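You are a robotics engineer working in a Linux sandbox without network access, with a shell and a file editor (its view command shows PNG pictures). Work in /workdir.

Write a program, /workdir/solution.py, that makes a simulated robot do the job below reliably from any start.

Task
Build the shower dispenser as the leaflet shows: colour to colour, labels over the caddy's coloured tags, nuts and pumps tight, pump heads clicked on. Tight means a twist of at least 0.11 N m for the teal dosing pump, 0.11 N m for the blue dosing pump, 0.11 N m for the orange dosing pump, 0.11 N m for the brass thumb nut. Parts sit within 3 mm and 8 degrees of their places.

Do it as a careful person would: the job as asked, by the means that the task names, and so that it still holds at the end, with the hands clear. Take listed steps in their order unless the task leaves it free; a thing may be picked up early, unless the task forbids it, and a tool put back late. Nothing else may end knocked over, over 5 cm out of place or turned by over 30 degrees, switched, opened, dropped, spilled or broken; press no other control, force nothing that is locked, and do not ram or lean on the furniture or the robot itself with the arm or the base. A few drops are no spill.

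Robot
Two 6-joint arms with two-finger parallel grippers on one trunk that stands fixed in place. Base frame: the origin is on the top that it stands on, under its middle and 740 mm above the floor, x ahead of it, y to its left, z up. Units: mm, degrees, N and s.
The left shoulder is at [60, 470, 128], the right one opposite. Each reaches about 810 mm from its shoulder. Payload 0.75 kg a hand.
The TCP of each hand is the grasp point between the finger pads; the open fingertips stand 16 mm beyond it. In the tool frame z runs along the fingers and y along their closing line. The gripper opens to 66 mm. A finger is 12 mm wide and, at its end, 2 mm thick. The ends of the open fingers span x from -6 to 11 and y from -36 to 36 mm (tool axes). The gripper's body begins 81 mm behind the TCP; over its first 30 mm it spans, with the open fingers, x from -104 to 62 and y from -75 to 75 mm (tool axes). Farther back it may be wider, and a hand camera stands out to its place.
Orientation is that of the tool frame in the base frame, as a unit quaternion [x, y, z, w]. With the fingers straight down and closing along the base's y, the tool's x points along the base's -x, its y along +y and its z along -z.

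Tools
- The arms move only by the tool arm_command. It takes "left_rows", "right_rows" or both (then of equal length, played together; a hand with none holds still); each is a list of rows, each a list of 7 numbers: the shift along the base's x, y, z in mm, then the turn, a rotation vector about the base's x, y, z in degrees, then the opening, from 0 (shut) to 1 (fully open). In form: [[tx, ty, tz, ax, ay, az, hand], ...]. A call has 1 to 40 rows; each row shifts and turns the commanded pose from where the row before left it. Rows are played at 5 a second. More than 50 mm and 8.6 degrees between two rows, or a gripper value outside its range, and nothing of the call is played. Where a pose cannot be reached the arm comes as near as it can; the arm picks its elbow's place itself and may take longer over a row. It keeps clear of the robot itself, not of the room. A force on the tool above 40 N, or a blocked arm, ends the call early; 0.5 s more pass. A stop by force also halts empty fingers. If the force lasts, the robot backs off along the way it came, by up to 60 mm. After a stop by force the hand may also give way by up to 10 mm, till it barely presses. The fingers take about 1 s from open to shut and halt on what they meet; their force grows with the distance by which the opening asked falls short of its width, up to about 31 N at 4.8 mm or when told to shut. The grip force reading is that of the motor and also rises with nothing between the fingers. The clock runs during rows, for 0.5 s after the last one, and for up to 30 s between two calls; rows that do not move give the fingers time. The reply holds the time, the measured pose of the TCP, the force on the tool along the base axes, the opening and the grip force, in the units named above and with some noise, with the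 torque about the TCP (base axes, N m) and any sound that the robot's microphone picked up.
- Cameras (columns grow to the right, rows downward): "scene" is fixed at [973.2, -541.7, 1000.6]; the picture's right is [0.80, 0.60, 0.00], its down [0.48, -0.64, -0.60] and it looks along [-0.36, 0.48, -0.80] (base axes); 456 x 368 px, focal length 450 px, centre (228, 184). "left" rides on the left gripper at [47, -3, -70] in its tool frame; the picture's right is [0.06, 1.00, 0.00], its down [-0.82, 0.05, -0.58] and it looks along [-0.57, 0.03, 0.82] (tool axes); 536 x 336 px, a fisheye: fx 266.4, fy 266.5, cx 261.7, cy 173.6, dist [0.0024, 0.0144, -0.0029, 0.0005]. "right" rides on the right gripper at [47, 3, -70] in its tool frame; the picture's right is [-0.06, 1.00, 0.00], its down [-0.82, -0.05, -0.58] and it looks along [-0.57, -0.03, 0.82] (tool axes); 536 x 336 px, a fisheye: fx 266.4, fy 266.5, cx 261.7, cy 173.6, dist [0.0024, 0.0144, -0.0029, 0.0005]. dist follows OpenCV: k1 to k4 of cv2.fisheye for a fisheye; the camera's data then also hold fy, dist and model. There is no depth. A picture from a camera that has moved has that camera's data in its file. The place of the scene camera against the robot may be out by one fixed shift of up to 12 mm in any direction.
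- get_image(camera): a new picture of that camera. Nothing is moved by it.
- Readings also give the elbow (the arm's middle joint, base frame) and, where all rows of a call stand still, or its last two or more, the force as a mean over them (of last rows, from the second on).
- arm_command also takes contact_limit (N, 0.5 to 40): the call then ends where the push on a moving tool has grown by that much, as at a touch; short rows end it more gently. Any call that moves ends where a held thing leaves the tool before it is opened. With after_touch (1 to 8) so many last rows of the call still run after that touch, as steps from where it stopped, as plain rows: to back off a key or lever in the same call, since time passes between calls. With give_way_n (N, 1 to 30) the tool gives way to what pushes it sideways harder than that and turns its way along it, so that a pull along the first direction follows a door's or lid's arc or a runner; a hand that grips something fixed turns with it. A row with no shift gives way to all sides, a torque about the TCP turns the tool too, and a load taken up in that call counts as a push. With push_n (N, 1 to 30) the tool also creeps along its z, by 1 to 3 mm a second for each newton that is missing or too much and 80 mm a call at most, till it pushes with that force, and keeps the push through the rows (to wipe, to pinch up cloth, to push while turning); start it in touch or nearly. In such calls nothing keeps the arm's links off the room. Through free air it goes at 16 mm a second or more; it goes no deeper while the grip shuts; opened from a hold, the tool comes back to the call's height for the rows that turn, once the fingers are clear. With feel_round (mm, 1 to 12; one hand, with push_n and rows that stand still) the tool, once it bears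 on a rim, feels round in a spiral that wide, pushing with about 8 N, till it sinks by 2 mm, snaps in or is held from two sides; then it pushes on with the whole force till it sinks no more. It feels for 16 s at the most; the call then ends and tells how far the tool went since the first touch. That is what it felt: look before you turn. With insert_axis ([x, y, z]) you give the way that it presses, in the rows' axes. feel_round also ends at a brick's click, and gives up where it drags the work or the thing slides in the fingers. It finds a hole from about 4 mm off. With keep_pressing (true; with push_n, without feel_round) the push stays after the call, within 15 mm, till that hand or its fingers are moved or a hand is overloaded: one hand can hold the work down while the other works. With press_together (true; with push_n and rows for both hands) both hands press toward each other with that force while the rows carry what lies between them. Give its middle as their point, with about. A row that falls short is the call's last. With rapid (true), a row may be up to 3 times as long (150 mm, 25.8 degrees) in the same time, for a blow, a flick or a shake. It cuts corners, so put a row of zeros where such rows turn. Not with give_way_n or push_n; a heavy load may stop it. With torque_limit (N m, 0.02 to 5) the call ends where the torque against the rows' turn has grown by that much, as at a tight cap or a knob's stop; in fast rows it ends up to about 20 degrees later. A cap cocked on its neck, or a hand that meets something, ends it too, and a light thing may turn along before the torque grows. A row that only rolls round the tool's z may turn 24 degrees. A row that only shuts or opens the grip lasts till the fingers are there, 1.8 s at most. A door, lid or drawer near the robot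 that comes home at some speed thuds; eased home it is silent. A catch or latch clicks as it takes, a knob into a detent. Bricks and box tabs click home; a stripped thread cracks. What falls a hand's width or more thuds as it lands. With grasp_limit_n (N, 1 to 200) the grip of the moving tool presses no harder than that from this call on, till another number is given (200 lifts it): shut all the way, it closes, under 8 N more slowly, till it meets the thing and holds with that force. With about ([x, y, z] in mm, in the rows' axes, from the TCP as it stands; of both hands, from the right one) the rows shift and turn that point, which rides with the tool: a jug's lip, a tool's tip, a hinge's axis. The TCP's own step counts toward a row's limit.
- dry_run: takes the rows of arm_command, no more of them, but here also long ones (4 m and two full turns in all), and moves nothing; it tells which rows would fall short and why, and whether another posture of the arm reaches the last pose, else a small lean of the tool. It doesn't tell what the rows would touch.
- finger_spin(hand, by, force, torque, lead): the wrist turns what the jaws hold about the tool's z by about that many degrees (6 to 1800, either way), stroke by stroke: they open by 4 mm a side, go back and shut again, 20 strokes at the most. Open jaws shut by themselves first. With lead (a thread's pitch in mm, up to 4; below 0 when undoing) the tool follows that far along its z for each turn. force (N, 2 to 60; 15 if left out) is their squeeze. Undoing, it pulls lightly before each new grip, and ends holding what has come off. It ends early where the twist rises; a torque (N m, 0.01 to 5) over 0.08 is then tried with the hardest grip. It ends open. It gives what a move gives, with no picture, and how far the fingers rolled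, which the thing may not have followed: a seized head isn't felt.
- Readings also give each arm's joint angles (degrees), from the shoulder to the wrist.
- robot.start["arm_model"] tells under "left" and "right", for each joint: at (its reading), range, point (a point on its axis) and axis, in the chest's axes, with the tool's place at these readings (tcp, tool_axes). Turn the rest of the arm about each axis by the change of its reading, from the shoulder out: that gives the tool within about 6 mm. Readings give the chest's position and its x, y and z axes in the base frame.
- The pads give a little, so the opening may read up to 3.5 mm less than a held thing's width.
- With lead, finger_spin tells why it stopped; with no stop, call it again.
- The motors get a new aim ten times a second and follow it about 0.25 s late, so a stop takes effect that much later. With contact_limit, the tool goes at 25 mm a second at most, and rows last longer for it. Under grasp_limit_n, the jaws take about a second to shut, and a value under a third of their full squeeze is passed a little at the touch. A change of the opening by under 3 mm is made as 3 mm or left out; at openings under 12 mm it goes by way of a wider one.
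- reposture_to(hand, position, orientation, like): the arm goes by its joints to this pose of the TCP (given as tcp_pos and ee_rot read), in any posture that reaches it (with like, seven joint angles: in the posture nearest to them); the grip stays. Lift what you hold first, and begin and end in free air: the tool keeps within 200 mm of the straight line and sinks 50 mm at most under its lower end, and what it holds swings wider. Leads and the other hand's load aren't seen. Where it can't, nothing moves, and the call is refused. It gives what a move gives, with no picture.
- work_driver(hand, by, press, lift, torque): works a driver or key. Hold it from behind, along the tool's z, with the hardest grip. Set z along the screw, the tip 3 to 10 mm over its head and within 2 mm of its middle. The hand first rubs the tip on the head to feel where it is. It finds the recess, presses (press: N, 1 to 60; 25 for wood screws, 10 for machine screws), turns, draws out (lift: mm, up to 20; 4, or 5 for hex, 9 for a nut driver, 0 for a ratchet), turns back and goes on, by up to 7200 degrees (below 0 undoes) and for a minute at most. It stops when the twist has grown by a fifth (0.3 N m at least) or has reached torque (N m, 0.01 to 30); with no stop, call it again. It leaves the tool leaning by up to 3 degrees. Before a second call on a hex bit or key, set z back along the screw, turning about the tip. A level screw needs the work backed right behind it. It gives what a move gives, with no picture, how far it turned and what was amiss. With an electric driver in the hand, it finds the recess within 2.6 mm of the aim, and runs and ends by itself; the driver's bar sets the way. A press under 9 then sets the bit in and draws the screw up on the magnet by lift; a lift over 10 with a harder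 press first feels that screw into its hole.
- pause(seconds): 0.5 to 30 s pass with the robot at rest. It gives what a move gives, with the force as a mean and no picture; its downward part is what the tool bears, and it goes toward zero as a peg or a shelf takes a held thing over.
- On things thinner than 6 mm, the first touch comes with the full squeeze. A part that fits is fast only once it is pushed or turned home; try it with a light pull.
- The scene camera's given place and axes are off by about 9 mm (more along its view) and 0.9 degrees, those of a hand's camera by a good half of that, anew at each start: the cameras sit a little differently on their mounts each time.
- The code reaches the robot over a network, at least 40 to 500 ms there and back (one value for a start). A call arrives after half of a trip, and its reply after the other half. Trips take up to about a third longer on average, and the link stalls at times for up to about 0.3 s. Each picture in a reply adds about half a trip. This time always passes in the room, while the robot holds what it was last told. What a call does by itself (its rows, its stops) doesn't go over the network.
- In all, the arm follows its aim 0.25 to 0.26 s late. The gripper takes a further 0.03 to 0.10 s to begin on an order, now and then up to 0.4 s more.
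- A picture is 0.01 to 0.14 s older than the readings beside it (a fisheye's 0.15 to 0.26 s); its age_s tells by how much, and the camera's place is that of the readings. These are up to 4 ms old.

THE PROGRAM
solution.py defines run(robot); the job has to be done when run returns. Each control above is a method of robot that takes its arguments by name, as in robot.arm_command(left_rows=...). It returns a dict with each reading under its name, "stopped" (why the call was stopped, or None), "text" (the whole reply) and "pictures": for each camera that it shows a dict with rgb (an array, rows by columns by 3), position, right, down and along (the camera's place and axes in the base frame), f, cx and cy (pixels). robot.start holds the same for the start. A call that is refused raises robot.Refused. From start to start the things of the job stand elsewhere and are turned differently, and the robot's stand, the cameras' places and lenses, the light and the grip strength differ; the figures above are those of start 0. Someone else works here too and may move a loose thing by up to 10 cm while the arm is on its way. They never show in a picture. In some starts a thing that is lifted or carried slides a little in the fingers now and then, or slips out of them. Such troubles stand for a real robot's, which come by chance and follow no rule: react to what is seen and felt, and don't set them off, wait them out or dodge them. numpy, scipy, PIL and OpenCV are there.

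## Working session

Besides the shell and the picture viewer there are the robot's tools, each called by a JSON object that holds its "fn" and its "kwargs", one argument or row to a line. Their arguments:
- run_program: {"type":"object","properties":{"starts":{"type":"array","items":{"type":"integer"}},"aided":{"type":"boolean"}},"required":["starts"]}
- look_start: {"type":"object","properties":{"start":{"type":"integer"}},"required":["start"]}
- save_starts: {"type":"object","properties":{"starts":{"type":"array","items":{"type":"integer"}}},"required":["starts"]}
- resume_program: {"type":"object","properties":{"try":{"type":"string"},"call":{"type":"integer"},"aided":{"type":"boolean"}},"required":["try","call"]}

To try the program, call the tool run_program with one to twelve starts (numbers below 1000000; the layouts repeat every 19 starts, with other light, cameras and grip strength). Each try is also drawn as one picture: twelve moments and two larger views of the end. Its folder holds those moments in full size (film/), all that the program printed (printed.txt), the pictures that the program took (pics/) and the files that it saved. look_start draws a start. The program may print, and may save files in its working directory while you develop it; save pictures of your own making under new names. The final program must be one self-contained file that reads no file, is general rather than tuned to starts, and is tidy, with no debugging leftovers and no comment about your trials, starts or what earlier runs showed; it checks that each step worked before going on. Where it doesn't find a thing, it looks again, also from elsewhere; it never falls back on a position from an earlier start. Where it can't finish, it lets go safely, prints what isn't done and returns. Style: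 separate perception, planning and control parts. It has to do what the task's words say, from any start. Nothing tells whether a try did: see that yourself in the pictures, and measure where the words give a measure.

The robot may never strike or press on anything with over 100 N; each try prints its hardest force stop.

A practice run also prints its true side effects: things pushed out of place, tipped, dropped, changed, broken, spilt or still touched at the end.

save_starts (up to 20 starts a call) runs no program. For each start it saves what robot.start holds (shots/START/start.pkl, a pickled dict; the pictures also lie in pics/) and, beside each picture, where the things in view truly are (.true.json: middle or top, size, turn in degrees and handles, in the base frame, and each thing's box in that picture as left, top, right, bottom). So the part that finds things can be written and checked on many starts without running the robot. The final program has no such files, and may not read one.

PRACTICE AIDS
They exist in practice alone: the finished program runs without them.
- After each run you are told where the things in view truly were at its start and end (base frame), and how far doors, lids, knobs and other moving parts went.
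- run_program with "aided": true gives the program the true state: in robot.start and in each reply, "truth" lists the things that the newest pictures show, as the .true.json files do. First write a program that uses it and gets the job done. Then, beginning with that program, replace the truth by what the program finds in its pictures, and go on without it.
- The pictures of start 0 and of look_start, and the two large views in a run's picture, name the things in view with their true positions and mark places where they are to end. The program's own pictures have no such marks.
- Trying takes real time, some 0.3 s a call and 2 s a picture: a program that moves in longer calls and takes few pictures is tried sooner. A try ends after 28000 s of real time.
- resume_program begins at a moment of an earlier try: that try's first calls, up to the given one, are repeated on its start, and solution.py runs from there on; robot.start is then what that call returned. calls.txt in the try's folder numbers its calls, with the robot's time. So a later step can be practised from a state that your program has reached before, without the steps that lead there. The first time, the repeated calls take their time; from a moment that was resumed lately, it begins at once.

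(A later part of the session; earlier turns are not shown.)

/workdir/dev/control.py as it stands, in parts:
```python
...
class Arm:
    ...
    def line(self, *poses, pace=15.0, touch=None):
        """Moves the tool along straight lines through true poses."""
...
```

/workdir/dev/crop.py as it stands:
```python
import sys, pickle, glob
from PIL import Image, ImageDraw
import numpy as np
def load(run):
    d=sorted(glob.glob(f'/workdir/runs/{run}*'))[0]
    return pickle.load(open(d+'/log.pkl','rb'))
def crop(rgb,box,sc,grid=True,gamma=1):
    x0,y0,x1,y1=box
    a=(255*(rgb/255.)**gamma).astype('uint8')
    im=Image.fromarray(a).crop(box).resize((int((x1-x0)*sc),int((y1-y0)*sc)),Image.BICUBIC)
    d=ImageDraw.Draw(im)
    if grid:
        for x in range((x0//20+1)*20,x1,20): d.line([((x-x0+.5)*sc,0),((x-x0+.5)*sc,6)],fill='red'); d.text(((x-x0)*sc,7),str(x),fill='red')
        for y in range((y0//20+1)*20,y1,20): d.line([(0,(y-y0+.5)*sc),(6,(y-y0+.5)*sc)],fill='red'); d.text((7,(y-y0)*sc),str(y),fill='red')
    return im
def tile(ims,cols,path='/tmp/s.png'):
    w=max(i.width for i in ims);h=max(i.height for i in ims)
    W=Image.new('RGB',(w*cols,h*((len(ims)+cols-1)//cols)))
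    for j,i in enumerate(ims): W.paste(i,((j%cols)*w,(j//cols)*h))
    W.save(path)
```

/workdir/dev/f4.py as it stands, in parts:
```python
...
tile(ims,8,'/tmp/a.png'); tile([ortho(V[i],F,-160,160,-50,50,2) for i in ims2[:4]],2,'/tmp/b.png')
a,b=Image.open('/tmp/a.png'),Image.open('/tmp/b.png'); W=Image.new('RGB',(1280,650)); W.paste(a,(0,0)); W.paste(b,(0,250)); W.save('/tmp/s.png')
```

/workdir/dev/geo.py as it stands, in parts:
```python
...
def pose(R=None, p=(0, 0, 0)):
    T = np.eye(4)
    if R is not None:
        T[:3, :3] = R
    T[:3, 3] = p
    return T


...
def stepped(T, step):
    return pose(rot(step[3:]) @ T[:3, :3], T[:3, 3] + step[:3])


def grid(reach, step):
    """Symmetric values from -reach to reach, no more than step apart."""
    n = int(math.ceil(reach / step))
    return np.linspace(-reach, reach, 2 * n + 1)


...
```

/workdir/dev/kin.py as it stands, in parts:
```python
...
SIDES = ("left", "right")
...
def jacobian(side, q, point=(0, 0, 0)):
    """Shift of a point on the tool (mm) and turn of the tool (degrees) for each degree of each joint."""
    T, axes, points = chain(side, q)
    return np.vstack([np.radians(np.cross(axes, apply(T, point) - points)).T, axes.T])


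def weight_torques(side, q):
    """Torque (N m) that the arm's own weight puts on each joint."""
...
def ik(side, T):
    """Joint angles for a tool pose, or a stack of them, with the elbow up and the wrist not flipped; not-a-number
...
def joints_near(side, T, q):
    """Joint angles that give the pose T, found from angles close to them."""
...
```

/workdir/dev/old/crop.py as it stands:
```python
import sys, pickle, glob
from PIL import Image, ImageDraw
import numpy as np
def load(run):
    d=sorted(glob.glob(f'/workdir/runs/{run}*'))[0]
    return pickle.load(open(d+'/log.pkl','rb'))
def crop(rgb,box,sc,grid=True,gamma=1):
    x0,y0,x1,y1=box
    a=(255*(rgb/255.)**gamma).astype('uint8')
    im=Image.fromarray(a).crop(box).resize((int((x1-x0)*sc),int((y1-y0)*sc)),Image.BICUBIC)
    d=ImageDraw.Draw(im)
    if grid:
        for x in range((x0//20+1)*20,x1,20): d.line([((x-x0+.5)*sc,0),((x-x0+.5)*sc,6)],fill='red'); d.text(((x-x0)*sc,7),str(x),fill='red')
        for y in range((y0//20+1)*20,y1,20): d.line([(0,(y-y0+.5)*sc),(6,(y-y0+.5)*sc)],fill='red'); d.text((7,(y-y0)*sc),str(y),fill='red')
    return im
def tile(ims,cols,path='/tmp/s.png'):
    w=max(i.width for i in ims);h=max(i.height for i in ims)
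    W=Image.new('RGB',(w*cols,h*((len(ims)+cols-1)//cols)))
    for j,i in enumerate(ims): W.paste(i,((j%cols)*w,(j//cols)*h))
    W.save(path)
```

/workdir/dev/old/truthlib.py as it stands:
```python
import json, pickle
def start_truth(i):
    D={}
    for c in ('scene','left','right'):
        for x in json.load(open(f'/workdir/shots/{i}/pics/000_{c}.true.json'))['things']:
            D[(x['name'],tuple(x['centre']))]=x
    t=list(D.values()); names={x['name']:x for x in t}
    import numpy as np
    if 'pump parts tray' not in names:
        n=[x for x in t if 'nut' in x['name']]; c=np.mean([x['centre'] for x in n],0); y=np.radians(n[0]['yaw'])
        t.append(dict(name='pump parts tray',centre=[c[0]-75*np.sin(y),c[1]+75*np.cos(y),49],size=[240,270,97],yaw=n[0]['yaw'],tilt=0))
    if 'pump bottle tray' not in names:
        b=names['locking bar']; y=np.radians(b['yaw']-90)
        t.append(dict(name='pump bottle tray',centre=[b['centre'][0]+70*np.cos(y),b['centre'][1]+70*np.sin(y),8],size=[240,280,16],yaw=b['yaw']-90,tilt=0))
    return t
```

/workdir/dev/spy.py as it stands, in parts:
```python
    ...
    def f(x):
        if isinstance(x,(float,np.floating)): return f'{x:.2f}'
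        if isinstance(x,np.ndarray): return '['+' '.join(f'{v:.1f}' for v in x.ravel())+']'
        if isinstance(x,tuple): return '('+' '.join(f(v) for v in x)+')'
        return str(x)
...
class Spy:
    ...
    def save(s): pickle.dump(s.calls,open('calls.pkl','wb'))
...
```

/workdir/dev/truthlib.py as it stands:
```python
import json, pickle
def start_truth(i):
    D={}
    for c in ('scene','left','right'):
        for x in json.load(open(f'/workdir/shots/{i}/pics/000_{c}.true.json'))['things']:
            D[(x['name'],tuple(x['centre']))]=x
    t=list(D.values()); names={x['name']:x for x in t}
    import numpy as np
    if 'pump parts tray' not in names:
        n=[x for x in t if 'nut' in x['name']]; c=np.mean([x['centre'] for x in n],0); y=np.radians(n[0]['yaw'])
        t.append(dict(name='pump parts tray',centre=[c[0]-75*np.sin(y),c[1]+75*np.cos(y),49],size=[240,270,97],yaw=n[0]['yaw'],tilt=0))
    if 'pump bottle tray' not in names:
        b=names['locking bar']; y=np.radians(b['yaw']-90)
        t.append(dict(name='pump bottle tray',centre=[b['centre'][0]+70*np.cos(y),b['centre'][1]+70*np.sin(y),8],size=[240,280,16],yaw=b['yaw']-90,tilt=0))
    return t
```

```bash
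cd /workdir/dev; cat job.py spy.py m_a.py devlib.py
```

```text
from control import *
# ======================================================================================
# The job
# ======================================================================================

CADDY_LOOKS = ((20, 0, 0), (30, 22, 75), (25, -22, -75), (45, 0, -150), (30, 8, 140))
AREA_LOOKS = {"left": (((640, 170), (15, 0, 100)), ((430, 190), (0, 0, 30)), ((400, 430), (5, 0, -130)),
                       ((470, 330), (20, 10, 150)), ((620, 440), (10, 0, 0)), ((580, 300), (5, -10, -60))),
              "right": (((560, -290), (15, 15, 90)), ((470, -300), (5, -20, -60)), ((510, -410), (0, 0, 0)))}
PARKED = np.array([0.0, -24.0, 98.0, 0.0, 88.0, 0.0])
SAFE_HEIGHT, UNKNOWN_HEIGHT = 330.0, 135.0


class Job:
    def __init__(self, robot):
        self.robot, self.world = robot, World()
        self.arms = [Arm(robot, side) for side in SIDES]
        self.eyes = Eyes(robot, self.world, self.arms)
        self.views = []

    def travel(self, arm, goal, table=0.0):
        """Takes an arm to these joint angles, once the other one is out of the way."""
        if goal is None:
            raise Setback(f"the {arm.side} arm cannot reach that far")
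        for other in self.arms:
            if other is not arm and np.abs(other.q - PARKED).max() > 5:
                other.follow(route(other, Room(self.world.placed(other.load), table), PARKED))
        arm.follow(route(arm, Room(self.world.placed(arm.load), table), goal))

    def look(self, arm, target, distance, posture, table=0.0):
        goal = viewpoint(arm, Room(self.world.placed(), table), np.asarray(target, float), distance, *posture)
        if goal is None:
            return []
        self.travel(arm, goal, table)
        return [self.eyes.take(arm)]

    def look_from(self, subject, target, direction, distance=200):
        stand = vantage(self.arms, self.world, subject, target, direction, distance)
        if stand is None:
            return []
        stand[0].opening = FULL_OPENING
        self.travel(*stand)
        return [self.eyes.take(stand[0])]

    def rise_and_park(self):
        """Takes both hands aside, high over everything, before anything has been seen."""
        for arm in self.arms:
            raised = arm.q.copy()
            while fk(arm.side, raised)[2, 3] < SAFE_HEIGHT:
                raised[1] -= 1
            arm.follow([raised, PARKED])

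    def survey(self):
        world, eyes = self.world, self.eyes
        self.rise_and_park()
        views = [eyes.take()]
        eyes.find([world.caddy], views, [np.array([470, 0])], 160)
        for arm in self.arms:
            for posture in CADDY_LOOKS:
                views += self.look(arm, world.caddy.heart(), 240, posture, UNKNOWN_HEIGHT)
            for place, posture in AREA_LOOKS[arm.side]:
                views += self.look(arm, (*place, 20), 300, posture, UNKNOWN_HEIGHT)
        eyes.learn_fingers(views)
        eyes.learn_arms(views)
        eyes.find([world.leaflet], views, [(190, 0)], 160)
        eyes.find([world.trays[0]], views, [(510, 320)], 130)
        eyes.find([world.trays[1]], views, [(510, -320)], 130)
        eyes.find(world.bottles, views)
        eyes.find([world.bar], views, [(510, -400)], 110)
        eyes.find(world.pumps + world.heads + world.nuts, views)
        eyes.learn_from_parts(views)
        self.views = views

    def read_labels(self):
        for bottle in self.world.bottles:
            for k in range(5):
                doubtful = self.eyes.read_label(bottle, self.views)
                if not doubtful:
                    break
                T = doubtful[k % len(doubtful)]
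                self.views += self.look_from(bottle, apply(T, LABEL), unit(-T[:3, 1] + 0.7 * Z))
            else:
                raise Setback(f"the label of the {bottle.name} cannot be made out")

    def grasp(self, part, hold):
        """Comes to a part, looks at it once more, and grips it."""
        arm, G = hold.arm, hold.grasp.G
        arm.opening = hold.opening
        self.travel(arm, arm.model.joints_for(backed(part.T @ G, STAND_OFF)))
        before = part.T  #D
        if not self.eyes.check(part, [self.eyes.take(arm)]):
            raise Setback(f"the {part.name} is not where it was")
        note("seen", step_between(before, part.T), self.eyes.proof)  #D
        arm.line(backed(part.T @ G, 30))
        arm.line(part.T @ G, touch=20)
        note("arrived", step_between(part.T @ G, arm.tool()))  #D
        arm.settle(part.T @ G, tolerance=1.0)
        arm.set_fingers(0)
        note("gripped", step_between(part.T @ G, arm.tool()), arm.width, hold.grasp.width)  #D
        if not hold.grasp.width - 5 < arm.width < hold.grasp.width + 3:
            raise Setback(f"the fingers missed the {part.name}")
        arm.load, arm.grip = part, inv(G) @ shifted(np.eye(4), np.zeros(3))

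    def pick(self, part, hold):
        self.grasp(part, hold)
        T = hold.arm.tool()
        hold.arm.line(*[shifted(T, shift) for shift in hold.way_out])
        self.watch_load(hold.arm)

    def watch_load(self, arm):
        view, before = self.eyes.take(arm), arm.grip
        seen = self.eyes.check_load(arm, view)
        note("load", seen, untwist(arm.grip @ inv(before))[3:], apply(arm.grip, arm.load.kind.heart) - apply(before, arm.load.kind.heart), self.eyes.proof, arm.width)  #D
        if not seen:
            raise Setback(f"the {arm.load.name} is not in the hand")
        return view

    def release(self, arm, width):
        part = arm.load
        part.T, arm.load = arm.tool() @ arm.grip, None
        cost, opening = access(arm, Room(self.world.placed()), arm.tool(), width)
        arm.set_fingers(opening or width + 9)
        arm.line(backed(arm.tool(), STAND_OFF))

    def move_caddy(self):
        world, caddy = self.world, self.world.caddy
        _, place, blocking = caddy_places(self.arms, world)[0]
        note("caddy to", place[:2, 3], azimuth(place[:, 0]), [t.name for t in blocking])  #D
        _, (hold, _) = plan_transfer(world, caddy, holds(self.arms, world, caddy), [place], 0)
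        self.grasp(caddy, hold)
        hold.arm.line(shifted(place @ hold.grasp.G, (0, 0, hold.arm.tool()[2, 3] - (place @ hold.grasp.G)[2, 3])), pace=8)
        self.release(hold.arm, hold.grasp.width)
        caddy.T = levelled(caddy.T)
        before = caddy.T  #D
        self.eyes.check_caddy([self.eyes.take(hold.arm)])
        note("caddy at", step_between(place, before), step_between(before, caddy.T), self.eyes.proof)  #D
        views = []
        for side, turn in ((1, 35), (-1, 35), (1, -35), (-1, -35)):
            front = side * np.sign(caddy.T[0, 1]) * rz(turn) @ caddy.T[:3, 1]
            views += self.look_from(caddy, apply(caddy.T, TAG * (1, -np.sign(front @ caddy.T[:3, 1]), 1)), unit(front + 0.8 * Z), 220)
            self.eyes.read_tags(views)
            if world.socket:
                break
        note("tags", world.socket, len(views))  #D

    def bring(self, part, seat, rise):
        """Takes a part to the height rise over its seat; returns the hold and the pose for it in the caddy's frame."""
        world = self.world
        for _ in range(3):
            choices, targets = holds(self.arms, world, part), alike(world.caddy.T @ pose(p=seat), part.kind.period)
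            cost, plan = plan_transfer(world, part, choices, targets, rise)
            staged, staging = plan_staging(self.arms, world, part, choices, targets, rise, []) if cost > 35 else (NEVER, None)
            note("plan", part.name, cost, staged)  #D
            if staged + 12 >= cost:
                break
            self.set_aside(part, *staging)
        if plan is None:
            raise Setback(f"no way to take the {part.name} to its place")
        hold, target = plan
        local = inv(world.caddy.T) @ target
        self.pick(part, hold)
        self.travel(hold.arm, hold.arm.model.joints_for(shifted(target, rise * Z) @ inv(hold.arm.grip)))
        return hold, local

    def set_aside(self, part, hold, place):
        arm = hold.arm
        self.pick(part, hold)
        self.travel(arm, arm.model.joints_for(shifted(place, SET_DOWN_RISE * Z) @ inv(arm.grip)))
        self.watch_load(arm)
        arm.line(shifted(place, -Z) @ inv(arm.grip), touch=15)
        note("set down", step_between(place, arm.tool() @ arm.grip))  #D
        self.release(arm, hold.grasp.width)
        part.T = place
        if not self.eyes.check(part, [self.eyes.take(arm)]):
            raise Setback(f"the {part.name} did not stay where it was put")
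        note("lies", step_between(place, part.T), self.eyes.proof)  #D

    def aim(self, arm, local, height):
        """Looks at the load and the caddy, and brings the load to that height over its place; returns that place."""
        before = self.world.caddy.T  #D
        if not self.eyes.check_caddy([self.watch_load(arm)]):
            raise Setback("the caddy is not where it was")
        note("caddy seen", step_between(before, self.world.caddy.T), self.eyes.proof)  #D
        target = self.world.caddy.T @ local
        goal = shifted(target, height * Z) @ inv(arm.grip)
        arm.line(goal, pace=8)
        note("first shot", step_between(shifted(target, height * Z), arm.tool() @ arm.grip))  #D
        arm.settle(goal, apply(arm.grip, (0, 0, 0)))
        note("settled", step_between(shifted(target, height * Z), arm.tool() @ arm.grip))  #D
        return target

    def insert(self, part, seat, rise, entry, press=2.0, touch=15):
        hold, local = self.bring(part, seat, rise)
        arm = hold.arm
        self.aim(arm, local, entry + 10)
        target = self.aim(arm, local, entry + 3)
        stopped = arm.line(shifted(target, -press * Z) @ inv(arm.grip), pace=6, touch=touch)
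        note("lowered", stopped, step_between(target, arm.tool() @ arm.grip), arm.force)  #D
        self.release(arm, hold.grasp.width)
        part.seat = np.array(seat, float)
        self.world.put_caddy(self.world.caddy.T)
        view = self.eyes.take(arm)
        self.eyes.check_caddy([view])
        before = part.T  #D
        self.eyes.check(part, [view])
        note("sits", step_between(before, part.T), self.eyes.proof)  #D
from job import *
import pickle, traceback, os
np.set_printoptions(precision=1,suppress=True,linewidth=220)
SPY=[]
def note(*a):
    def f(x):
        if isinstance(x,(float,np.floating)): return f'{x:.2f}'
        if isinstance(x,np.ndarray): return '['+' '.join(f'{v:.1f}' for v in x.ravel())+']'
        if isinstance(x,tuple): return '('+' '.join(f(v) for v in x)+')'
        return str(x)
    print(f'#{SPY[0].n() if SPY else 0}',*map(f,a),flush=True)
import builtins; builtins.note=note
class Spy:
    """Records every call for offline replay."""
    def __init__(s, robot, base=0): s.robot=robot; s.start=robot.start; s.Refused=robot.Refused; s.calls=[('start',{},robot.start)]; s.base=base; SPY[:]=[s]
    def n(s): return s.base+len(s.calls)-1
    def __getattr__(s, name):
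        if name.startswith('__'): raise AttributeError(name)
        def call(**kw):
            r=getattr(s.robot,name)(**kw); s.calls.append((name,kw,r))
            return r
        return call
    def save(s): pickle.dump(s.calls,open('calls.pkl','wb'))
    def truth(s,word):
        for _,_,r in s.calls[::-1]:
            T=[t for t in r.get('truth') or [] if word in t['name']]
            if T: return [(t['name'].split()[0],t['centre'],t['yaw'],t['tilt']) for t in T]
def everything(w): return [w.caddy,w.leaflet]+w.trays+w.parts
def state(j):
    w=j.world
    return dict(things=[{k:v for k,v in t.__dict__.items() if k not in ('kind','shape','seen')} for t in everything(w)],socket=w.socket,scene=j.eyes.scene.errors,
        arms=[dict(mount=a.model.given_mount,errors=a.model.errors,slack=a.slack,opening=a.opening,grip=a.grip,load=a.load and a.load.name,q=a.q,width=a.width) for a in j.arms])
def checkpoint(j,tag):
    pickle.dump(state(j),open(f'ck_{j.robot.n()}.pkl','wb')); note('CHECKPOINT',tag,'t',j.robot.calls[-1][2].get('time'))
def restore(robot,S):
    j=Job.__new__(Job); j.robot=robot; j.world=w=World(); j.views=[]; j.arms=[]
    for t,d in zip(everything(w),S['things']): t.__dict__.update(d)
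    w.socket=S['socket']
    for side,d in zip(SIDES,S['arms']):
        a=Arm.__new__(Arm); a.robot=robot; a.side=side; a.model=ArmModel(side,d['mount']); a.model.errors=d['errors']
        a.slack,a.opening,a.grip,a.q,a.width=d['slack'],d['opening'],d['grip'],d['q'],d['width']; a.load=([t for t in everything(w) if t.name==d['load']]+[None])[0]; j.arms.append(a)
    j.eyes=Eyes(robot,w,j.arms); j.eyes.scene.errors=S['scene']
    return j
def begin(robot,ck=None):
    if ck is None: return Job(Spy(robot))
    return restore(Spy(robot,ck[1]),pickle.load(open(f'/workdir/runs/{ck[0]}/ck_{ck[1]}.pkl','rb')))
from spy import *
def run(robot):
    j=begin(robot); w=j.world
    try:
        j.survey(); note([(t.name,round(t.proof,2)) for t in everything(w) if t.proof<.4]); j.read_labels(); checkpoint(j,'surveyed')
        j.move_caddy(); checkpoint(j,'caddy')
        for b in w.bottles:
            j.insert(b,(w.socket[b.paint],0,8),40,19.3); note(j.robot.truth(b.name),j.robot.truth('caddy')); checkpoint(j,b.name)
        j.insert(w.bar,(0,0,110),35,20); note(j.robot.truth('bar'),j.robot.truth('caddy')); checkpoint(j,'bar')
    except Exception: traceback.print_exc(file=__import__('sys').stdout)
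    finally: j.robot.save()
from job import *
from crop import load, crop, tile
from PIL import Image, ImageDraw
import pickle, time, glob
np.set_printoptions(precision=2,suppress=True,linewidth=200)
def overlay(view,items,box=None,sc=3,gamma=.8):
    """items: (shape, world pose)"""
    box=box or (0,0,view.width,view.height); items=[(s,inv(view.camera)@T) for s,T in items]
    im=crop(view.rgb*(0.6+0.4*view.usable[...,None]),box,sc,False,gamma); d=ImageDraw.Draw(im)
    for k,(sh,T) in enumerate(items):
        idx,pix,nor=visible_edges(view,sh,T,[o for j,o in enumerate(items) if j!=k])
        if not len(idx): continue
        off,bel=edge_offsets(view,pix,nor,sh.paints[idx],.8)
        for p,o in zip((pix-box[:2]+.5)*sc,bel): d.rectangle([p[0]-.5,p[1]-.5,p[0]+.5,p[1]+.5],fill='magenta' if o>.4 else 'red')
    return im
def around(view,sh,T,m=10):
    p=view.pixels_of(apply(T,sh.points)); lo=np.clip(p.min(0)-m,0,[view.width-20,view.height-20]); hi=np.maximum(np.minimum(p.max(0)+m,[view.width,view.height]),lo+20)
    return (int(lo[0]),int(lo[1]),int(hi[0]),int(hi[1]))
def zoom(v,sh,T,w=330,h=260,extra=(),m=10):
    b=around(v,sh,T,m); return overlay(v,[(sh,T),*extra],b,min(w/(b[2]-b[0]),h/(b[3]-b[1]),6))
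from truthlib import start_truth
class Stub: pass
def rundir(tag): return sorted(glob.glob(f'/workdir/runs/{tag}'))[0]
def load_views(d,upto=None):
    C=pickle.load(open(d+'/calls.pkl','rb')); r=Stub(); r.start=C[0][2]; j=Job(r); V=[]
    for name,kw,rep in C[1:upto]:
        if name=='get_image':
            V.append(j.eyes.view(rep['pictures'][kw['camera']],dict(zip(SIDES,j.arms)).get(kw['camera']))); V[-1].truth=rep.get('truth')
        elif 'left_tcp_pos' in rep:
            for a in j.arms: a.read(rep)
    return j,V
NAMES={'caddy':'dispenser caddy','leaflet':'dispenser leaflet','parts tray':'pump parts tray','bottle tray':'pump bottle tray','locking bar':'locking bar','first nut':'brass thumb nut','second nut':'brass thumb nut'}
for c in COLOURS: NAMES.update({c+' bottle':c+' pump bottle',c+' pump':c+' dosing pump',c+' pump head':c+' pump head'})
def centre(th):
    k=th.kind; return apply(th.T,{PUMP:(0,0,-23.8),HEAD:(0,-10.3,9),BOTTLE:(0,0,61),BAR:(0,0,3),NUT:(0,0,8),CADDY:(0,0,64),LEAFLET:(0,0,133),PARTS_TRAY:(0,0,49),BOTTLE_TRAY:(0,0,8)}[k])
def error(th,truth):
    c=[t for t in truth if t['name']==NAMES[th.name]]
    if th.T is None or not c: return None
    t=min(c,key=lambda t:length(centre(th)-t['centre'])); per={PUMP:0,NUT:0,BOTTLE:90,BAR:180,BOTTLE_TRAY:180,CADDY:180}.get(th.kind,360)
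    return np.r_[centre(th)-t['centre'],wrap(azimuth(th.T[:,0])-t['yaw'],per) if per else 0]
```

```bash
cd /workdir/dev; cat > ti1.py <<'E'
import pickle, numpy as np
import matplotlib; matplotlib.use('Agg'); import matplotlib.pyplot as plt
L=pickle.load(open('../runs/011_start15/id.pkl','rb'))
c=np.array([l[1] for l in L]); g=np.array([l[2] for l in L]); r=np.array([l[3] for l in L]); f=np.array([l[4] for l in L])
fig,ax=plt.subplots(7,1,figsize=(14,12),sharex=True)
for k in range(6):
    ax[k].plot(c[:,k],'k-'); ax[k].plot(g[:,k],'r.-'); ax[k].plot(r[:,k],'b:'); ax[k].grid()
ax[6].plot(f); plt.tight_layout(); plt.savefig('/tmp/s.png',dpi=80)
E
python ti1.py 2>&1 | tail -3
```

```text
    import matplotlib; matplotlib.use('Agg'); import matplotlib.pyplot as plt
    ^^^^^^^^^^^^^^^^^
ModuleNotFoundError: No module named 'matplotlib'
```

```bash
cd /workdir/dev; cat > ti1.py <<'E'
import pickle, numpy as np
from PIL import Image, ImageDraw
L=pickle.load(open('../runs/011_start15/id.pkl','rb'))
c=np.array([l[1] for l in L]); g=np.array([l[2] for l in L]); r=np.array([l[3] for l in L]); f=np.array([l[4] for l in L])
W,H=1200,140
im=Image.new('RGB',(W,H*7),'white'); d=ImageDraw.Draw(im)
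xs=np.arange(len(L))*(W-40)/len(L)+35
for k in range(7):
    S=[(c[:,k],'black'),(g[:,k],'red'),(r[:,k],'blue')] if k<6 else [(f[:,i],col) for i,col in enumerate(('red','green','blue'))]
    lo=min(s.min() for s,_ in S); hi=max(s.max() for s,_ in S)
    Y=lambda v:(k+1)*H-8-(v-lo)/(hi-lo)*(H-16)
    d.line([(35,Y(0)),(W,Y(0))],fill='gray'); d.text((0,Y(hi)),f'{hi:.2f}',fill='black'); d.text((0,Y(lo)-8),f'{lo:.2f}',fill='black')
    for s,col in S:
        d.line(list(zip(xs,Y(s))),fill=col)
    d.line([(0,(k+1)*H),(W,(k+1)*H)],fill='lightgray')
im.save('/tmp/s.png')
E
python ti1.py 2>&1 | tail -3
```

```text
(no output)
```

View /tmp/s.png

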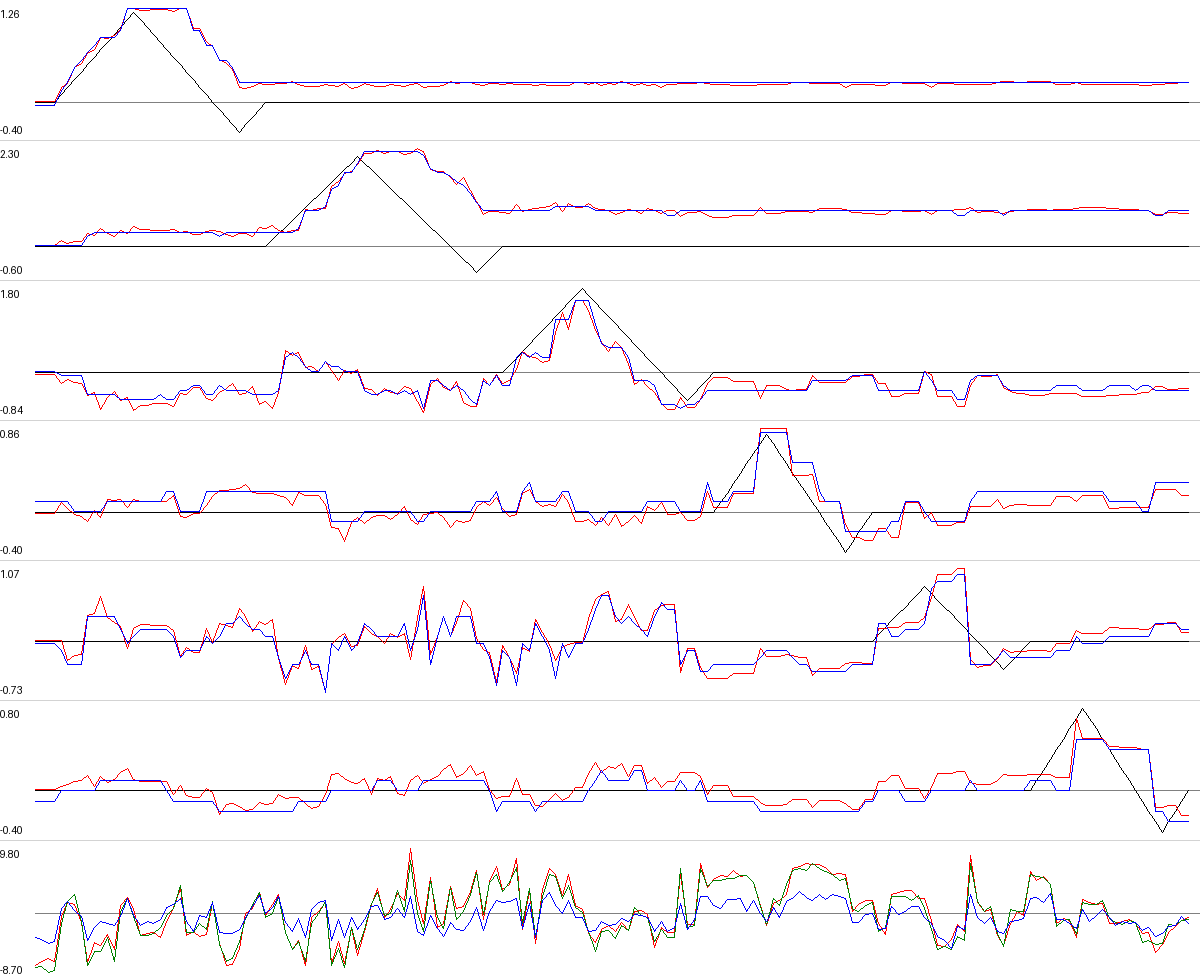

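```bash
cd /workdir/dev; cat > ti2.py <<'E'
from devlib import *
L=pickle.load(open('../runs/011_start15/id.pkl','rb'))
base=np.array([45,36,46,12,80,100.])
J=jacobian('right',base); print(J)
np.set_printoptions(precision=2,suppress=True,linewidth=220,sign=' ')
for k in list(range(0,12))+list(range(104,176,1)):
    t,c,g,r,f=L[k]
    print(k,t,g-c,J@(g-c),f)
E
python ti2.py; sed -n 1,12p ../runs/011_start15/calls.txt | cut -c1-250; ls ../runs/011_start15
```

```text
[[ -7.7    0.79  -1.78  -2.45  -2.44  -0.  ]
 [  6.69   0.79  -1.78   2.31  -2.26   0.  ]
 [  0.   -10.17  -6.25   0.71  -1.06   0.  ]
 [  0.    -0.71  -0.71   0.7   -0.71   0.07]
 [  0.     0.71   0.71   0.7    0.67   0.36]
 [  1.     0.     0.     0.14   0.21  -0.93]]
0 rest [ 0.01  0.02 -0.04 -0.    0.01  0.01] [-0.   0.1 -0.   0.  -0.  -0. ] [-7.7 -8.1 -3.6]
1 rest [ 0.01  0.02 -0.04 -0.    0.01  0.01] [-0.   0.1 -0.   0.  -0.  -0. ] [-7.2 -7.9 -3.8]
2 rest [ 0.01  0.02 -0.04 -0.    0.01  0.01] [-0.   0.1 -0.   0.  -0.  -0. ] [-6.7 -8.7 -4.5]
3 rest [ 0.01  0.02 -0.04 -0.    0.01  0.01] [-0.   0.1 -0.   0.  -0.  -0. ] [-7.1 -8.5 -4.1]
4 j0 [ 0.09  0.13 -0.24  0.1   0.01  0.04] [-0.44  1.33  0.19  0.14  0.02  0.07] [-0.4 -1.5  0.7]
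5 j0 [ 0.05  0.07 -0.15  0.04 -0.28  0.06] [ 0.53  1.37  0.49  0.29 -0.18 -0.06] [ 1.6  1.8  1.8]
6 j0 [ 0.17  0.12 -0.21 -0.02 -0.2   0.09] [-0.3   2.    0.29  0.2  -0.18  0.04] [ 1.3  2.8  0.5]
7 j0 [ 0.12  0.12 -0.22 -0.04 -0.18  0.1 ] [ 0.08  1.63  0.29  0.18 -0.18 -0.01] [-1.3 -1.1 -0.4]
8 j0 [ 0.15  0.29 -0.49 -0.09  0.37  0.14] [-0.75  1.06 -0.4  -0.18  0.1   0.08] [-7.3 -7.8 -4. ]
9 j0 [ 0.11  0.25 -0.43  0.02  0.4   0.04] [-0.87  0.8  -0.31 -0.15  0.17  0.16] [-4.3 -5.6 -2.1]
10 j0 [ 0.16  0.43 -0.78 -0.05  0.65  0.14] [-0.99  1.23 -0.21 -0.24  0.2   0.16] [-4.8 -5.7 -1.2]
11 j0 [ 0.06  0.3  -0.54  0.13  0.36  0.08] [-0.42  1.07 -0.01  0.01  0.2   0.07] [-3.1 -3.6 -1.5]
104 j3 [ 0.23  0.67 -0.11 -0.04 -0.54  0.05] [ 0.34  3.4  -5.57 -0.04  0.02  0.07] [ 5.7  5.   0.8]
105 j3 [ 0.23  0.67 -0.11 -0.14 -0.54  0.05] [ 0.58  3.17 -5.65 -0.11 -0.05  0.05] [ 5.6  5.2  2.1]
106 j3 [ 0.22  0.71 -0.19 -0.11 -0.46 -0.06] [ 0.62  3.14 -5.62 -0.12 -0.04  0.16] [ 6.4  5.3  2.1]
107 j3 [ 0.22  0.71 -0.19 -0.21 -0.46 -0.06] [ 0.87  2.91 -5.69 -0.19 -0.11  0.15] [ 5.6  5.7  2.2]
108 j3 [ 0.22  0.71 -0.19 -0.31 -0.46 -0.06] [ 1.11  2.68 -5.77 -0.26 -0.18  0.14] [ 5.7  5.7  0.3]
109 j3 [ 0.22  0.71 -0.19 -0.41 -0.46 -0.06] [ 1.36  2.45 -5.84 -0.33 -0.25  0.12] [ 4.7  4.7  2. ]
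110 j3 [ 0.23  0.91 -0.54  0.16 -0.1  -0.11] [-0.22  3.81 -5.66 -0.09  0.26  0.34] [ 1.2  1.   0.1]
111 j3 [ 0.23  0.77 -0.28  0.06 -0.22 -0.14] [-0.27  3.28 -5.83 -0.16  0.19  0.33] [-1.8 -1.6 -1.1]
112 j3 [ 0.23  0.77 -0.28  0.16 -0.22 -0.14] [-0.52  3.51 -5.76 -0.09  0.26  0.34] [ 1.5  2.2  0.9]
113 j3 [ 0.23  0.77 -0.28  0.26 -0.22 -0.14] [-0.76  3.75 -5.69 -0.02  0.33  0.35] [ 2.   1.2 -0.5]
114 j3 [ 0.23  0.82 -0.36  0.36 -0.19 -0.14] [-0.9   4.07 -5.62  0.05  0.4   0.37] [ 2.9  4.4  1.8]
115 j3 [ 0.26  0.82 -0.39 -0.02 -0.2  -0.08] [-0.13  3.5  -5.71 -0.18  0.12  0.3 ] [ 6.8  6.5  2.3]
116 j3 [ 0.26  0.82 -0.36  0.08 -0.23 -0.09] [-0.38  3.73 -5.73 -0.11  0.19  0.31] [ 7.1  6.8  3.3]
117 j3 [ 0.26  0.82 -0.36  0.18 -0.23 -0.09] [-0.62  3.96 -5.66 -0.04  0.26  0.32] [ 7.5  6.5  2.4]
118 j3 [ 0.25  0.79 -0.06  0.29 -0.49 -0.16] [-0.76  4.21 -6.89  0.03  0.33  0.34] [ 7.4  7.5  2. ]
119 j3 [ 0.25  0.88 -0.2   0.11 -0.39 -0.09] [-0.2   3.84 -7.2  -0.13  0.27  0.27] [ 7.4  6.7  2.9]
120 j3 [ 0.25  0.88 -0.2   0.21 -0.39 -0.09] [-0.44  4.07 -7.13 -0.06  0.34  0.28] [ 6.9  6.3  2.1]
121 j3 [ 0.25  0.88 -0.2   0.31 -0.39 -0.09] [-0.68  4.3  -7.06  0.01  0.41  0.3 ] [ 5.9  5.8  2.8]
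122 j3 [ 0.25  0.88 -0.2   0.41 -0.39 -0.09] [-0.93  4.53 -6.99  0.08  0.48  0.31] [ 6.   5.   2.5]
123 j3 [ 0.19  0.85 -0.2   0.28 -0.31 -0.13] [-0.37  3.66 -6.91 -0.05  0.4   0.28] [ 5.8  5.2  2.2]
124 j3 [ 0.24  0.79 -0.09  0.04 -0.3  -0.18] [-0.41  3.13 -7.17 -0.27  0.26  0.35] [ 0.3  0.7 -1.3]
125 j3 [ 0.24  0.79 -0.09 -0.06 -0.3  -0.18] [-0.17  2.9  -7.24 -0.34  0.19  0.34] [ 1.3  0.3 -1.3]
126 j3 [ 0.24  0.77 -0.04 -0.18 -0.32 -0.08] [ 0.08  2.57 -7.31 -0.42  0.14  0.22] [ 1.9  1.2 -0.1]
127 j3 [ 0.24  0.77 -0.04 -0.28 -0.32 -0.08] [ 0.32  2.34 -7.38 -0.49  0.07  0.21] [ 1.9  1.6  0.1]
128 j4 [ 0.22  0.74 -0.24 -0.16  0.09  0.09] [-0.54  1.94 -6.19 -0.52  0.33  0.14] [-1.4 -2.6 -2.4]
129 j4 [ 0.22  0.74 -0.24 -0.16 -0.01  0.09] [-0.3   2.16 -6.08 -0.45  0.26  0.12] [-3.1 -2.1 -2.2]
130 j4 [ 0.26  0.85 -0.51 -0.25 -0.1   0.14] [ 0.44  2.98 -5.47 -0.33  0.04  0.07] [ 2.8  2.5  1. ]
131 j4 [ 0.26  0.85 -0.51 -0.25 -0.2   0.14] [ 0.68  3.21 -5.37 -0.26 -0.02  0.05] [ 3.1  2.5 -0.1]
132 j4 [ 0.25  0.81 -0.44  0.1  -0.23  0.02] [-0.18  3.83 -5.18 -0.02  0.19  0.19] [ 3.4  2.5  0.3]
133 j4 [ 0.25  0.81 -0.44  0.1  -0.33  0.02] [ 0.06  4.06 -5.07  0.05  0.12  0.17] [ 3.5  1.9  1. ]
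134 j4 [ 0.25  0.81 -0.44  0.1  -0.43  0.02] [ 0.31  4.29 -4.96  0.12  0.05  0.15] [ 2.2  2.7  1. ]
135 j4 [ 0.24  0.84  0.02 -0.06 -0.46 -0.08] [-0.01  3.14 -8.26 -0.33  0.24  0.22] [ 2.2  0.7 -0.5]
136 j4 [ 0.2   0.74 -0.03  0.   -0.05  0.03] [-0.76  2.1  -7.29 -0.46  0.48  0.16] [-1.  -2.4 -1.4]
137 j4 [ 0.25  0.84 -0.51 -0.13  0.38  0.16] [-0.92  2.05 -5.79 -0.58  0.45  0.15] [-4.7 -5.3 -3.4]
138 j4 [ 0.25  0.84 -0.51 -0.13  0.48  0.16] [-1.16  1.83 -5.89 -0.65  0.51  0.18] [-4.9 -4.9 -4. ]
139 j4 [ 0.25  0.84 -0.51 -0.13  0.58  0.16] [-1.4   1.6  -6.   -0.72  0.58  0.2 ] [-3.9 -5.4 -5.2]
140 j4 [ 0.23  0.85 -0.73 -0.1   0.77  0.18] [-1.46  1.57 -5.   -0.69  0.6   0.21] [-1.6 -3.4 -1.9]
141 j4 [ 0.23  0.85 -0.73 -0.1   0.87  0.18] [-1.7   1.34 -5.11 -0.76  0.66  0.23] [-2.7 -4.  -2.3]
142 j4 [ 0.24  0.9  -0.26  0.06 -0.36  0.08] [ 0.05  3.76 -7.09 -0.14  0.28  0.1 ] [ 8.7  7.5  2.9]
143 j4 [ 0.24  0.8  -0.05  0.06 -0.37  0.06] [-0.39  3.34 -7.4  -0.22  0.35  0.12] [ 1.7  1.8 -0.5]
144 j4 [ 0.24  0.81 -0.08  0.06 -0.25  0.06] [-0.63  3.11 -7.41 -0.29  0.41  0.14] [ 0.4  0.4 -1.4]
145 j4 [ 0.24  0.81 -0.08  0.06 -0.15  0.06] [-0.88  2.89 -7.51 -0.36  0.48  0.16] [ 0.6  1.1 -0.6]
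146 j4 [ 0.27  0.8  -0.04  0.13  0.06  0.09] [-1.82  2.66 -7.82 -0.48  0.7   0.21] [-3.2 -2.9 -2.7]
147 j4 [ 0.27  0.78 -0.31  0.04  0.3   0.15] [-1.77  2.41 -6.23 -0.5   0.61  0.2 ] [-4.7 -4.9 -3. ]
148 j4 [ 0.27  0.82 -0.41  0.08  0.14  0.15] [-1.23  3.04 -5.92 -0.33  0.5   0.17] [-1.5  0.6 -1.1]
149 j4 [ 0.26  0.85 -0.45  0.08  0.06  0.14] [-0.89  3.26 -5.82 -0.26  0.43  0.15] [ 0.3  0.4 -1. ]
150 j4 [ 0.26  0.85 -0.45  0.08 -0.04  0.14] [-0.65  3.49 -5.71 -0.19  0.36  0.13] [-0.3  0.3 -0.7]
151 j4 [ 0.27  0.87 -0.49  0.08 -0.13  0.16] [-0.4   3.82 -5.6  -0.12  0.29  0.11] [ 6.3  5.9  2.3]
152 j5 [ 0.27  0.87 -0.49  0.08 -0.13  0.06] [-0.4   3.82 -5.6  -0.12  0.26  0.2 ] [ 5.   5.6  2.4]
153 j5 [ 0.27  0.87 -0.49  0.08 -0.13 -0.04] [-0.4   3.82 -5.6  -0.13  0.22  0.3 ] [ 5.6  5.4  1.6]
154 j5 [ 0.28  0.85 -0.45  0.07 -0.14 -0.14] [-0.5   3.82 -5.6  -0.14  0.19  0.39] [ 4.3  4.3  3. ]
155 j5 [ 0.24  0.87 -0.44  0.16 -0.03 -0.27] [-0.7   3.52 -6.01 -0.19  0.3   0.51] [-1.4 -1.9 -0.9]
156 j5 [ 0.24  0.87 -0.44  0.16 -0.03 -0.37] [-0.7   3.52 -6.01 -0.2   0.27  0.6 ] [-0.7 -1.  -0.8]
157 j5 [ 0.24  0.87 -0.44  0.16 -0.03 -0.47] [-0.7   3.52 -6.01 -0.21  0.23  0.7 ] [-1.  -0.8 -1.4]
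158 j5 [ 0.26  0.87 -0.44  0.11  0.16 -0.01] [-1.2   3.11 -6.21 -0.34  0.49  0.31] [-3.6 -3.1 -2.2]
159 j5 [ 0.23  0.9  -0.51  0.17  0.12 -0.29] [-0.9   3.31 -6.01 -0.27  0.37  0.55] [ 2.1  1.6  0.6]
160 j5 [ 0.23  0.9  -0.51  0.17  0.12 -0.19] [-0.9   3.31 -6.01 -0.26  0.41  0.46] [ 1.6  1.3 -1.1]
161 j5 [ 0.23  0.9  -0.51  0.17  0.12 -0.09] [-0.9   3.31 -6.01 -0.25  0.45  0.37] [ 1.4  1.4 -0.3]
162 j5 [ 0.23  0.9  -0.51  0.17  0.12  0.01] [-0.9   3.31 -6.01 -0.24  0.48  0.28] [ 1.5  2.   0.6]
163 j5 [ 0.24  0.88 -0.49  0.05  0.21  0.03] [-0.9   2.81 -6.   -0.38  0.45  0.27] [-1.4 -0.7 -0.6]
164 j5 [ 0.24  0.88 -0.49  0.05  0.21  0.13] [-0.9   2.81 -6.   -0.38  0.49  0.17] [-1.4 -1.3 -1.7]
165 j5 [ 0.23  0.85 -0.46  0.05  0.19  0.21] [-0.9   2.71 -6.   -0.37  0.52  0.08] [-1.2 -1.6 -1.2]
166 j5 [ 0.23  0.85 -0.46  0.05  0.19  0.31] [-0.9   2.71 -6.   -0.36  0.56 -0.01] [-0.9 -1.  -1.4]
167 j5 [ 0.23  0.85 -0.46  0.05  0.19  0.41] [-0.9   2.71 -6.   -0.35  0.6  -0.11] [-1.4 -1.3 -1.3]
168 j5 [ 0.22  0.83 -0.42  0.05  0.18  0.5 ] [-0.9   2.61 -6.01 -0.35  0.63 -0.2 ] [-3.  -4.3 -2.5]
169 j5 [ 0.22  0.83 -0.42  0.05  0.18  0.6 ] [-0.9   2.61 -6.01 -0.34  0.67 -0.29] [-2.8 -4.  -2.1]
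170 j5 [ 0.24  0.76 -0.3   0.24  0.25  0.14] [-1.9   2.71 -5.92 -0.32  0.71  0.19] [-5.8 -4.6 -3.4]
171 j5 [ 0.24  0.76 -0.3   0.24  0.25  0.24] [-1.9   2.71 -5.92 -0.32  0.74  0.1 ] [-4.6 -4.4 -3. ]
172 j5 [ 0.25  0.78 -0.36  0.23  0.28  0.16] [-1.9   2.81 -5.82 -0.32  0.71  0.19] [-2.8 -1.6 -1.9]
173 j5 [ 0.25  0.78 -0.36  0.23  0.28  0.06] [-1.9   2.81 -5.82 -0.33  0.67  0.29] [-1.9 -1.7 -1.7]
174 j5 [ 0.27  0.77 -0.34  0.18  0.13 -0.14] [-1.6   3.11 -5.71 -0.28  0.46  0.45] [-1.  -1.  -0.4]
175 j5 [ 0.27  0.77 -0.34  0.18  0.13 -0.24] [-1.6   3.11 -5.71 -0.29  0.43  0.55] [-0.5 -0.9 -1.4]
1 3.1 s arm_command
2 7.1 s arm_command
3 11.4 s arm_command
4 12.4 s arm_command
5 13.5 s arm_command
6 14.5 s arm_command
7 15.6 s arm_command
8 16.6 s arm_command
9 17.7 s arm_command
10 18.8 s arm_command
11 19.8 s arm_command
12 21.0 s arm_command
calls.txt
film
film.png
id.pkl
pics
printed.txt
solution.py
```

```bash
cd /workdir/dev; cat > ti3.py <<'E'
from devlib import *
np.set_printoptions(precision=2,suppress=True,linewidth=220,sign=' ')
def data(d):
    C=pickle.load(open(d+'/calls.pkl','rb')); out=[]
    P=lambda r,s:pose(Rotation.from_quat(r[s+'_ee_rot']).as_matrix(),r[s+'_tcp_pos'])
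    cmd={s:P(C[0][2],s) for s in SIDES}
    for name,kw,r in C[1:]:
        if name!='arm_command': continue
        if r['stopped']: break
        for s in SIDES:
            if s+'_rows' in kw:
                for row in kw[s+'_rows']: cmd[s]=stepped(cmd[s],np.array(row[:6]))
                q=joints_near(s,P(r,s),np.delete(r[s+'_joint angles'],2)); a=ik(s,cmd[s])
                J=jacobian(s,q); Jm=np.vstack([J[:3]*180/np.pi/1000,J[3:]])
                tau=Jm.T@np.r_[r[s+'_force'],r[s+'_wrist_torque']]
                out.append((s,q,a-q,tau,weight_torques(s,q)))
    return out
for d in sorted(glob.glob('../runs/008_start[0-5]'))+['../runs/010_start15']:
    D=data(d); E=np.array([x[2] for x in D]); T=np.array([x[3] for x in D]); G=np.array([x[4] for x in D]); ok=np.isfinite(E).all(1)&(np.abs(E).max(1)<4); E,T,G=E[ok],T[ok],G[ok]
    print(d,len(E))
    for j in range(6):
        A=np.c_[E[:,j],G[:,j],np.ones(len(E))]; c=np.linalg.lstsq(A,T[:,j],rcond=None)[0]
        print('  ',j,'Nm/rad',round(c[0]*57.3,1),'grav',c[1:],'res',round((T[:,j]-A@c).std(),3),'sd',round(T[:,j].std(),2),'E sd',round(E[:,j].std(),2))
E
python ti3.py
```

```text
../runs/008_start0 26
   0 Nm/rad -19.3 grav [ 0.    0.01] res 0.373 sd 0.41 E sd 0.52
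   1 Nm/rad -7.2 grav [ 0.1  -0.57] res 0.603 sd 0.64 E sd 0.86
   2 Nm/rad -17.7 grav [  5.13 -19.58] res 1.642 sd 1.76 E sd 1.27
   3 Nm/rad -1.2 grav [-0.05  0.  ] res 0.185 sd 0.19 E sd 1.04
   4 Nm/rad -1.0 grav [ 0.93  0.05] res 1.228 sd 1.23 E sd 1.48
   5 Nm/rad -3.0 grav [-2.59 -0.  ] res 0.062 sd 0.07 E sd 0.79
../runs/008_start1 25
   0 Nm/rad 0.4 grav [ 0.  -0.1] res 0.455 sd 0.46 E sd 0.61
   1 Nm/rad -1.6 grav [ 0.13 -0.62] res 0.535 sd 0.59 E sd 0.77
   2 Nm/rad -23.6 grav [  5.7  -21.82] res 1.43 sd 1.6 E sd 1.08
   3 Nm/rad -2.7 grav [ 0.34 -0.04] res 0.176 sd 0.19 E sd 1.25
   4 Nm/rad -0.2 grav [ 2.18 -0.13] res 1.115 sd 1.14 E sd 1.07
   5 Nm/rad -0.6 grav [-1.67  0.01] res 0.056 sd 0.06 E sd 1.0
../runs/008_start2 24
   0 Nm/rad -1.8 grav [ 0.    0.06] res 0.328 sd 0.33 E sd 0.55
   1 Nm/rad -0.9 grav [ 0.09 -0.56] res 0.508 sd 0.53 E sd 0.87
   2 Nm/rad -20.0 grav [  7.02 -27.21] res 1.58 sd 1.75 E sd 1.14
   3 Nm/rad -1.8 grav [ 0.14  0.01] res 0.128 sd 0.14 E sd 1.4
   4 Nm/rad -1.8 grav [ 1.84 -0.29] res 1.213 sd 1.23 E sd 1.38
   5 Nm/rad -0.7 grav [-1.88  0.  ] res 0.051 sd 0.06 E sd 1.18
../runs/008_start3 24
   0 Nm/rad -17.2 grav [ 0.    0.16] res 0.294 sd 0.33 E sd 0.53
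   1 Nm/rad 11.7 grav [ 0.08 -0.26] res 0.433 sd 0.49 E sd 0.89
   2 Nm/rad -43.2 grav [  7.52 -28.96] res 1.349 sd 1.71 E sd 1.18
   3 Nm/rad -0.1 grav [-0.18  0.01] res 0.123 sd 0.12 E sd 1.37
   4 Nm/rad 10.8 grav [ 1.87 -0.14] res 1.19 sd 1.23 E sd 1.34
   5 Nm/rad -1.1 grav [-1.88 -0.  ] res 0.055 sd 0.06 E sd 1.21
../runs/008_start4 24
   0 Nm/rad -9.0 grav [ 0.    0.14] res 0.403 sd 0.41 E sd 0.59
   1 Nm/rad 1.8 grav [ 0.14 -0.7 ] res 0.591 sd 0.65 E sd 1.01
   2 Nm/rad -40.3 grav [-0.91  4.33] res 1.479 sd 1.74 E sd 1.33
   3 Nm/rad -1.5 grav [ 0.19  0.01] res 0.162 sd 0.17 E sd 1.56
   4 Nm/rad 20.3 grav [ 0.87  0.43] res 1.24 sd 1.33 E sd 1.32
   5 Nm/rad -0.2 grav [-1.37 -0.01] res 0.056 sd 0.06 E sd 1.33
../runs/008_start5 23
   0 Nm/rad -13.3 grav [ 0.   -0.04] res 0.409 sd 0.43 E sd 0.58
   1 Nm/rad -13.0 grav [ 0.14 -0.85] res 0.509 sd 0.59 E sd 0.84
   2 Nm/rad -11.4 grav [  7.94 -31.01] res 1.406 sd 1.62 E sd 1.34
   3 Nm/rad -1.4 grav [-0.24  0.01] res 0.17 sd 0.17 E sd 1.32
   4 Nm/rad -3.6 grav [ 2.   -0.32] res 1.123 sd 1.15 E sd 1.43
   5 Nm/rad -1.3 grav [-2.24 -0.  ] res 0.054 sd 0.07 E sd 1.12
../runs/010_start15 69
   0 Nm/rad -25.9 grav [ 0.   -0.19] res 0.524 sd 0.59 E sd 0.62
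   1 Nm/rad -14.6 grav [-0.05  0.02] res 1.234 sd 1.26 E sd 0.93
   2 Nm/rad -27.0 grav [  2.7  -10.46] res 1.614 sd 1.74 E sd 1.24
   3 Nm/rad 0.5 grav [-0.34 -0.05] res 0.184 sd 0.19 E sd 1.48
   4 Nm/rad 3.3 grav [-0.25 -0.13] res 1.246 sd 1.25 E sd 1.13
   5 Nm/rad -0.3 grav [-0.33  0.  ] res 0.057 sd 0.06 E sd 1.28
```

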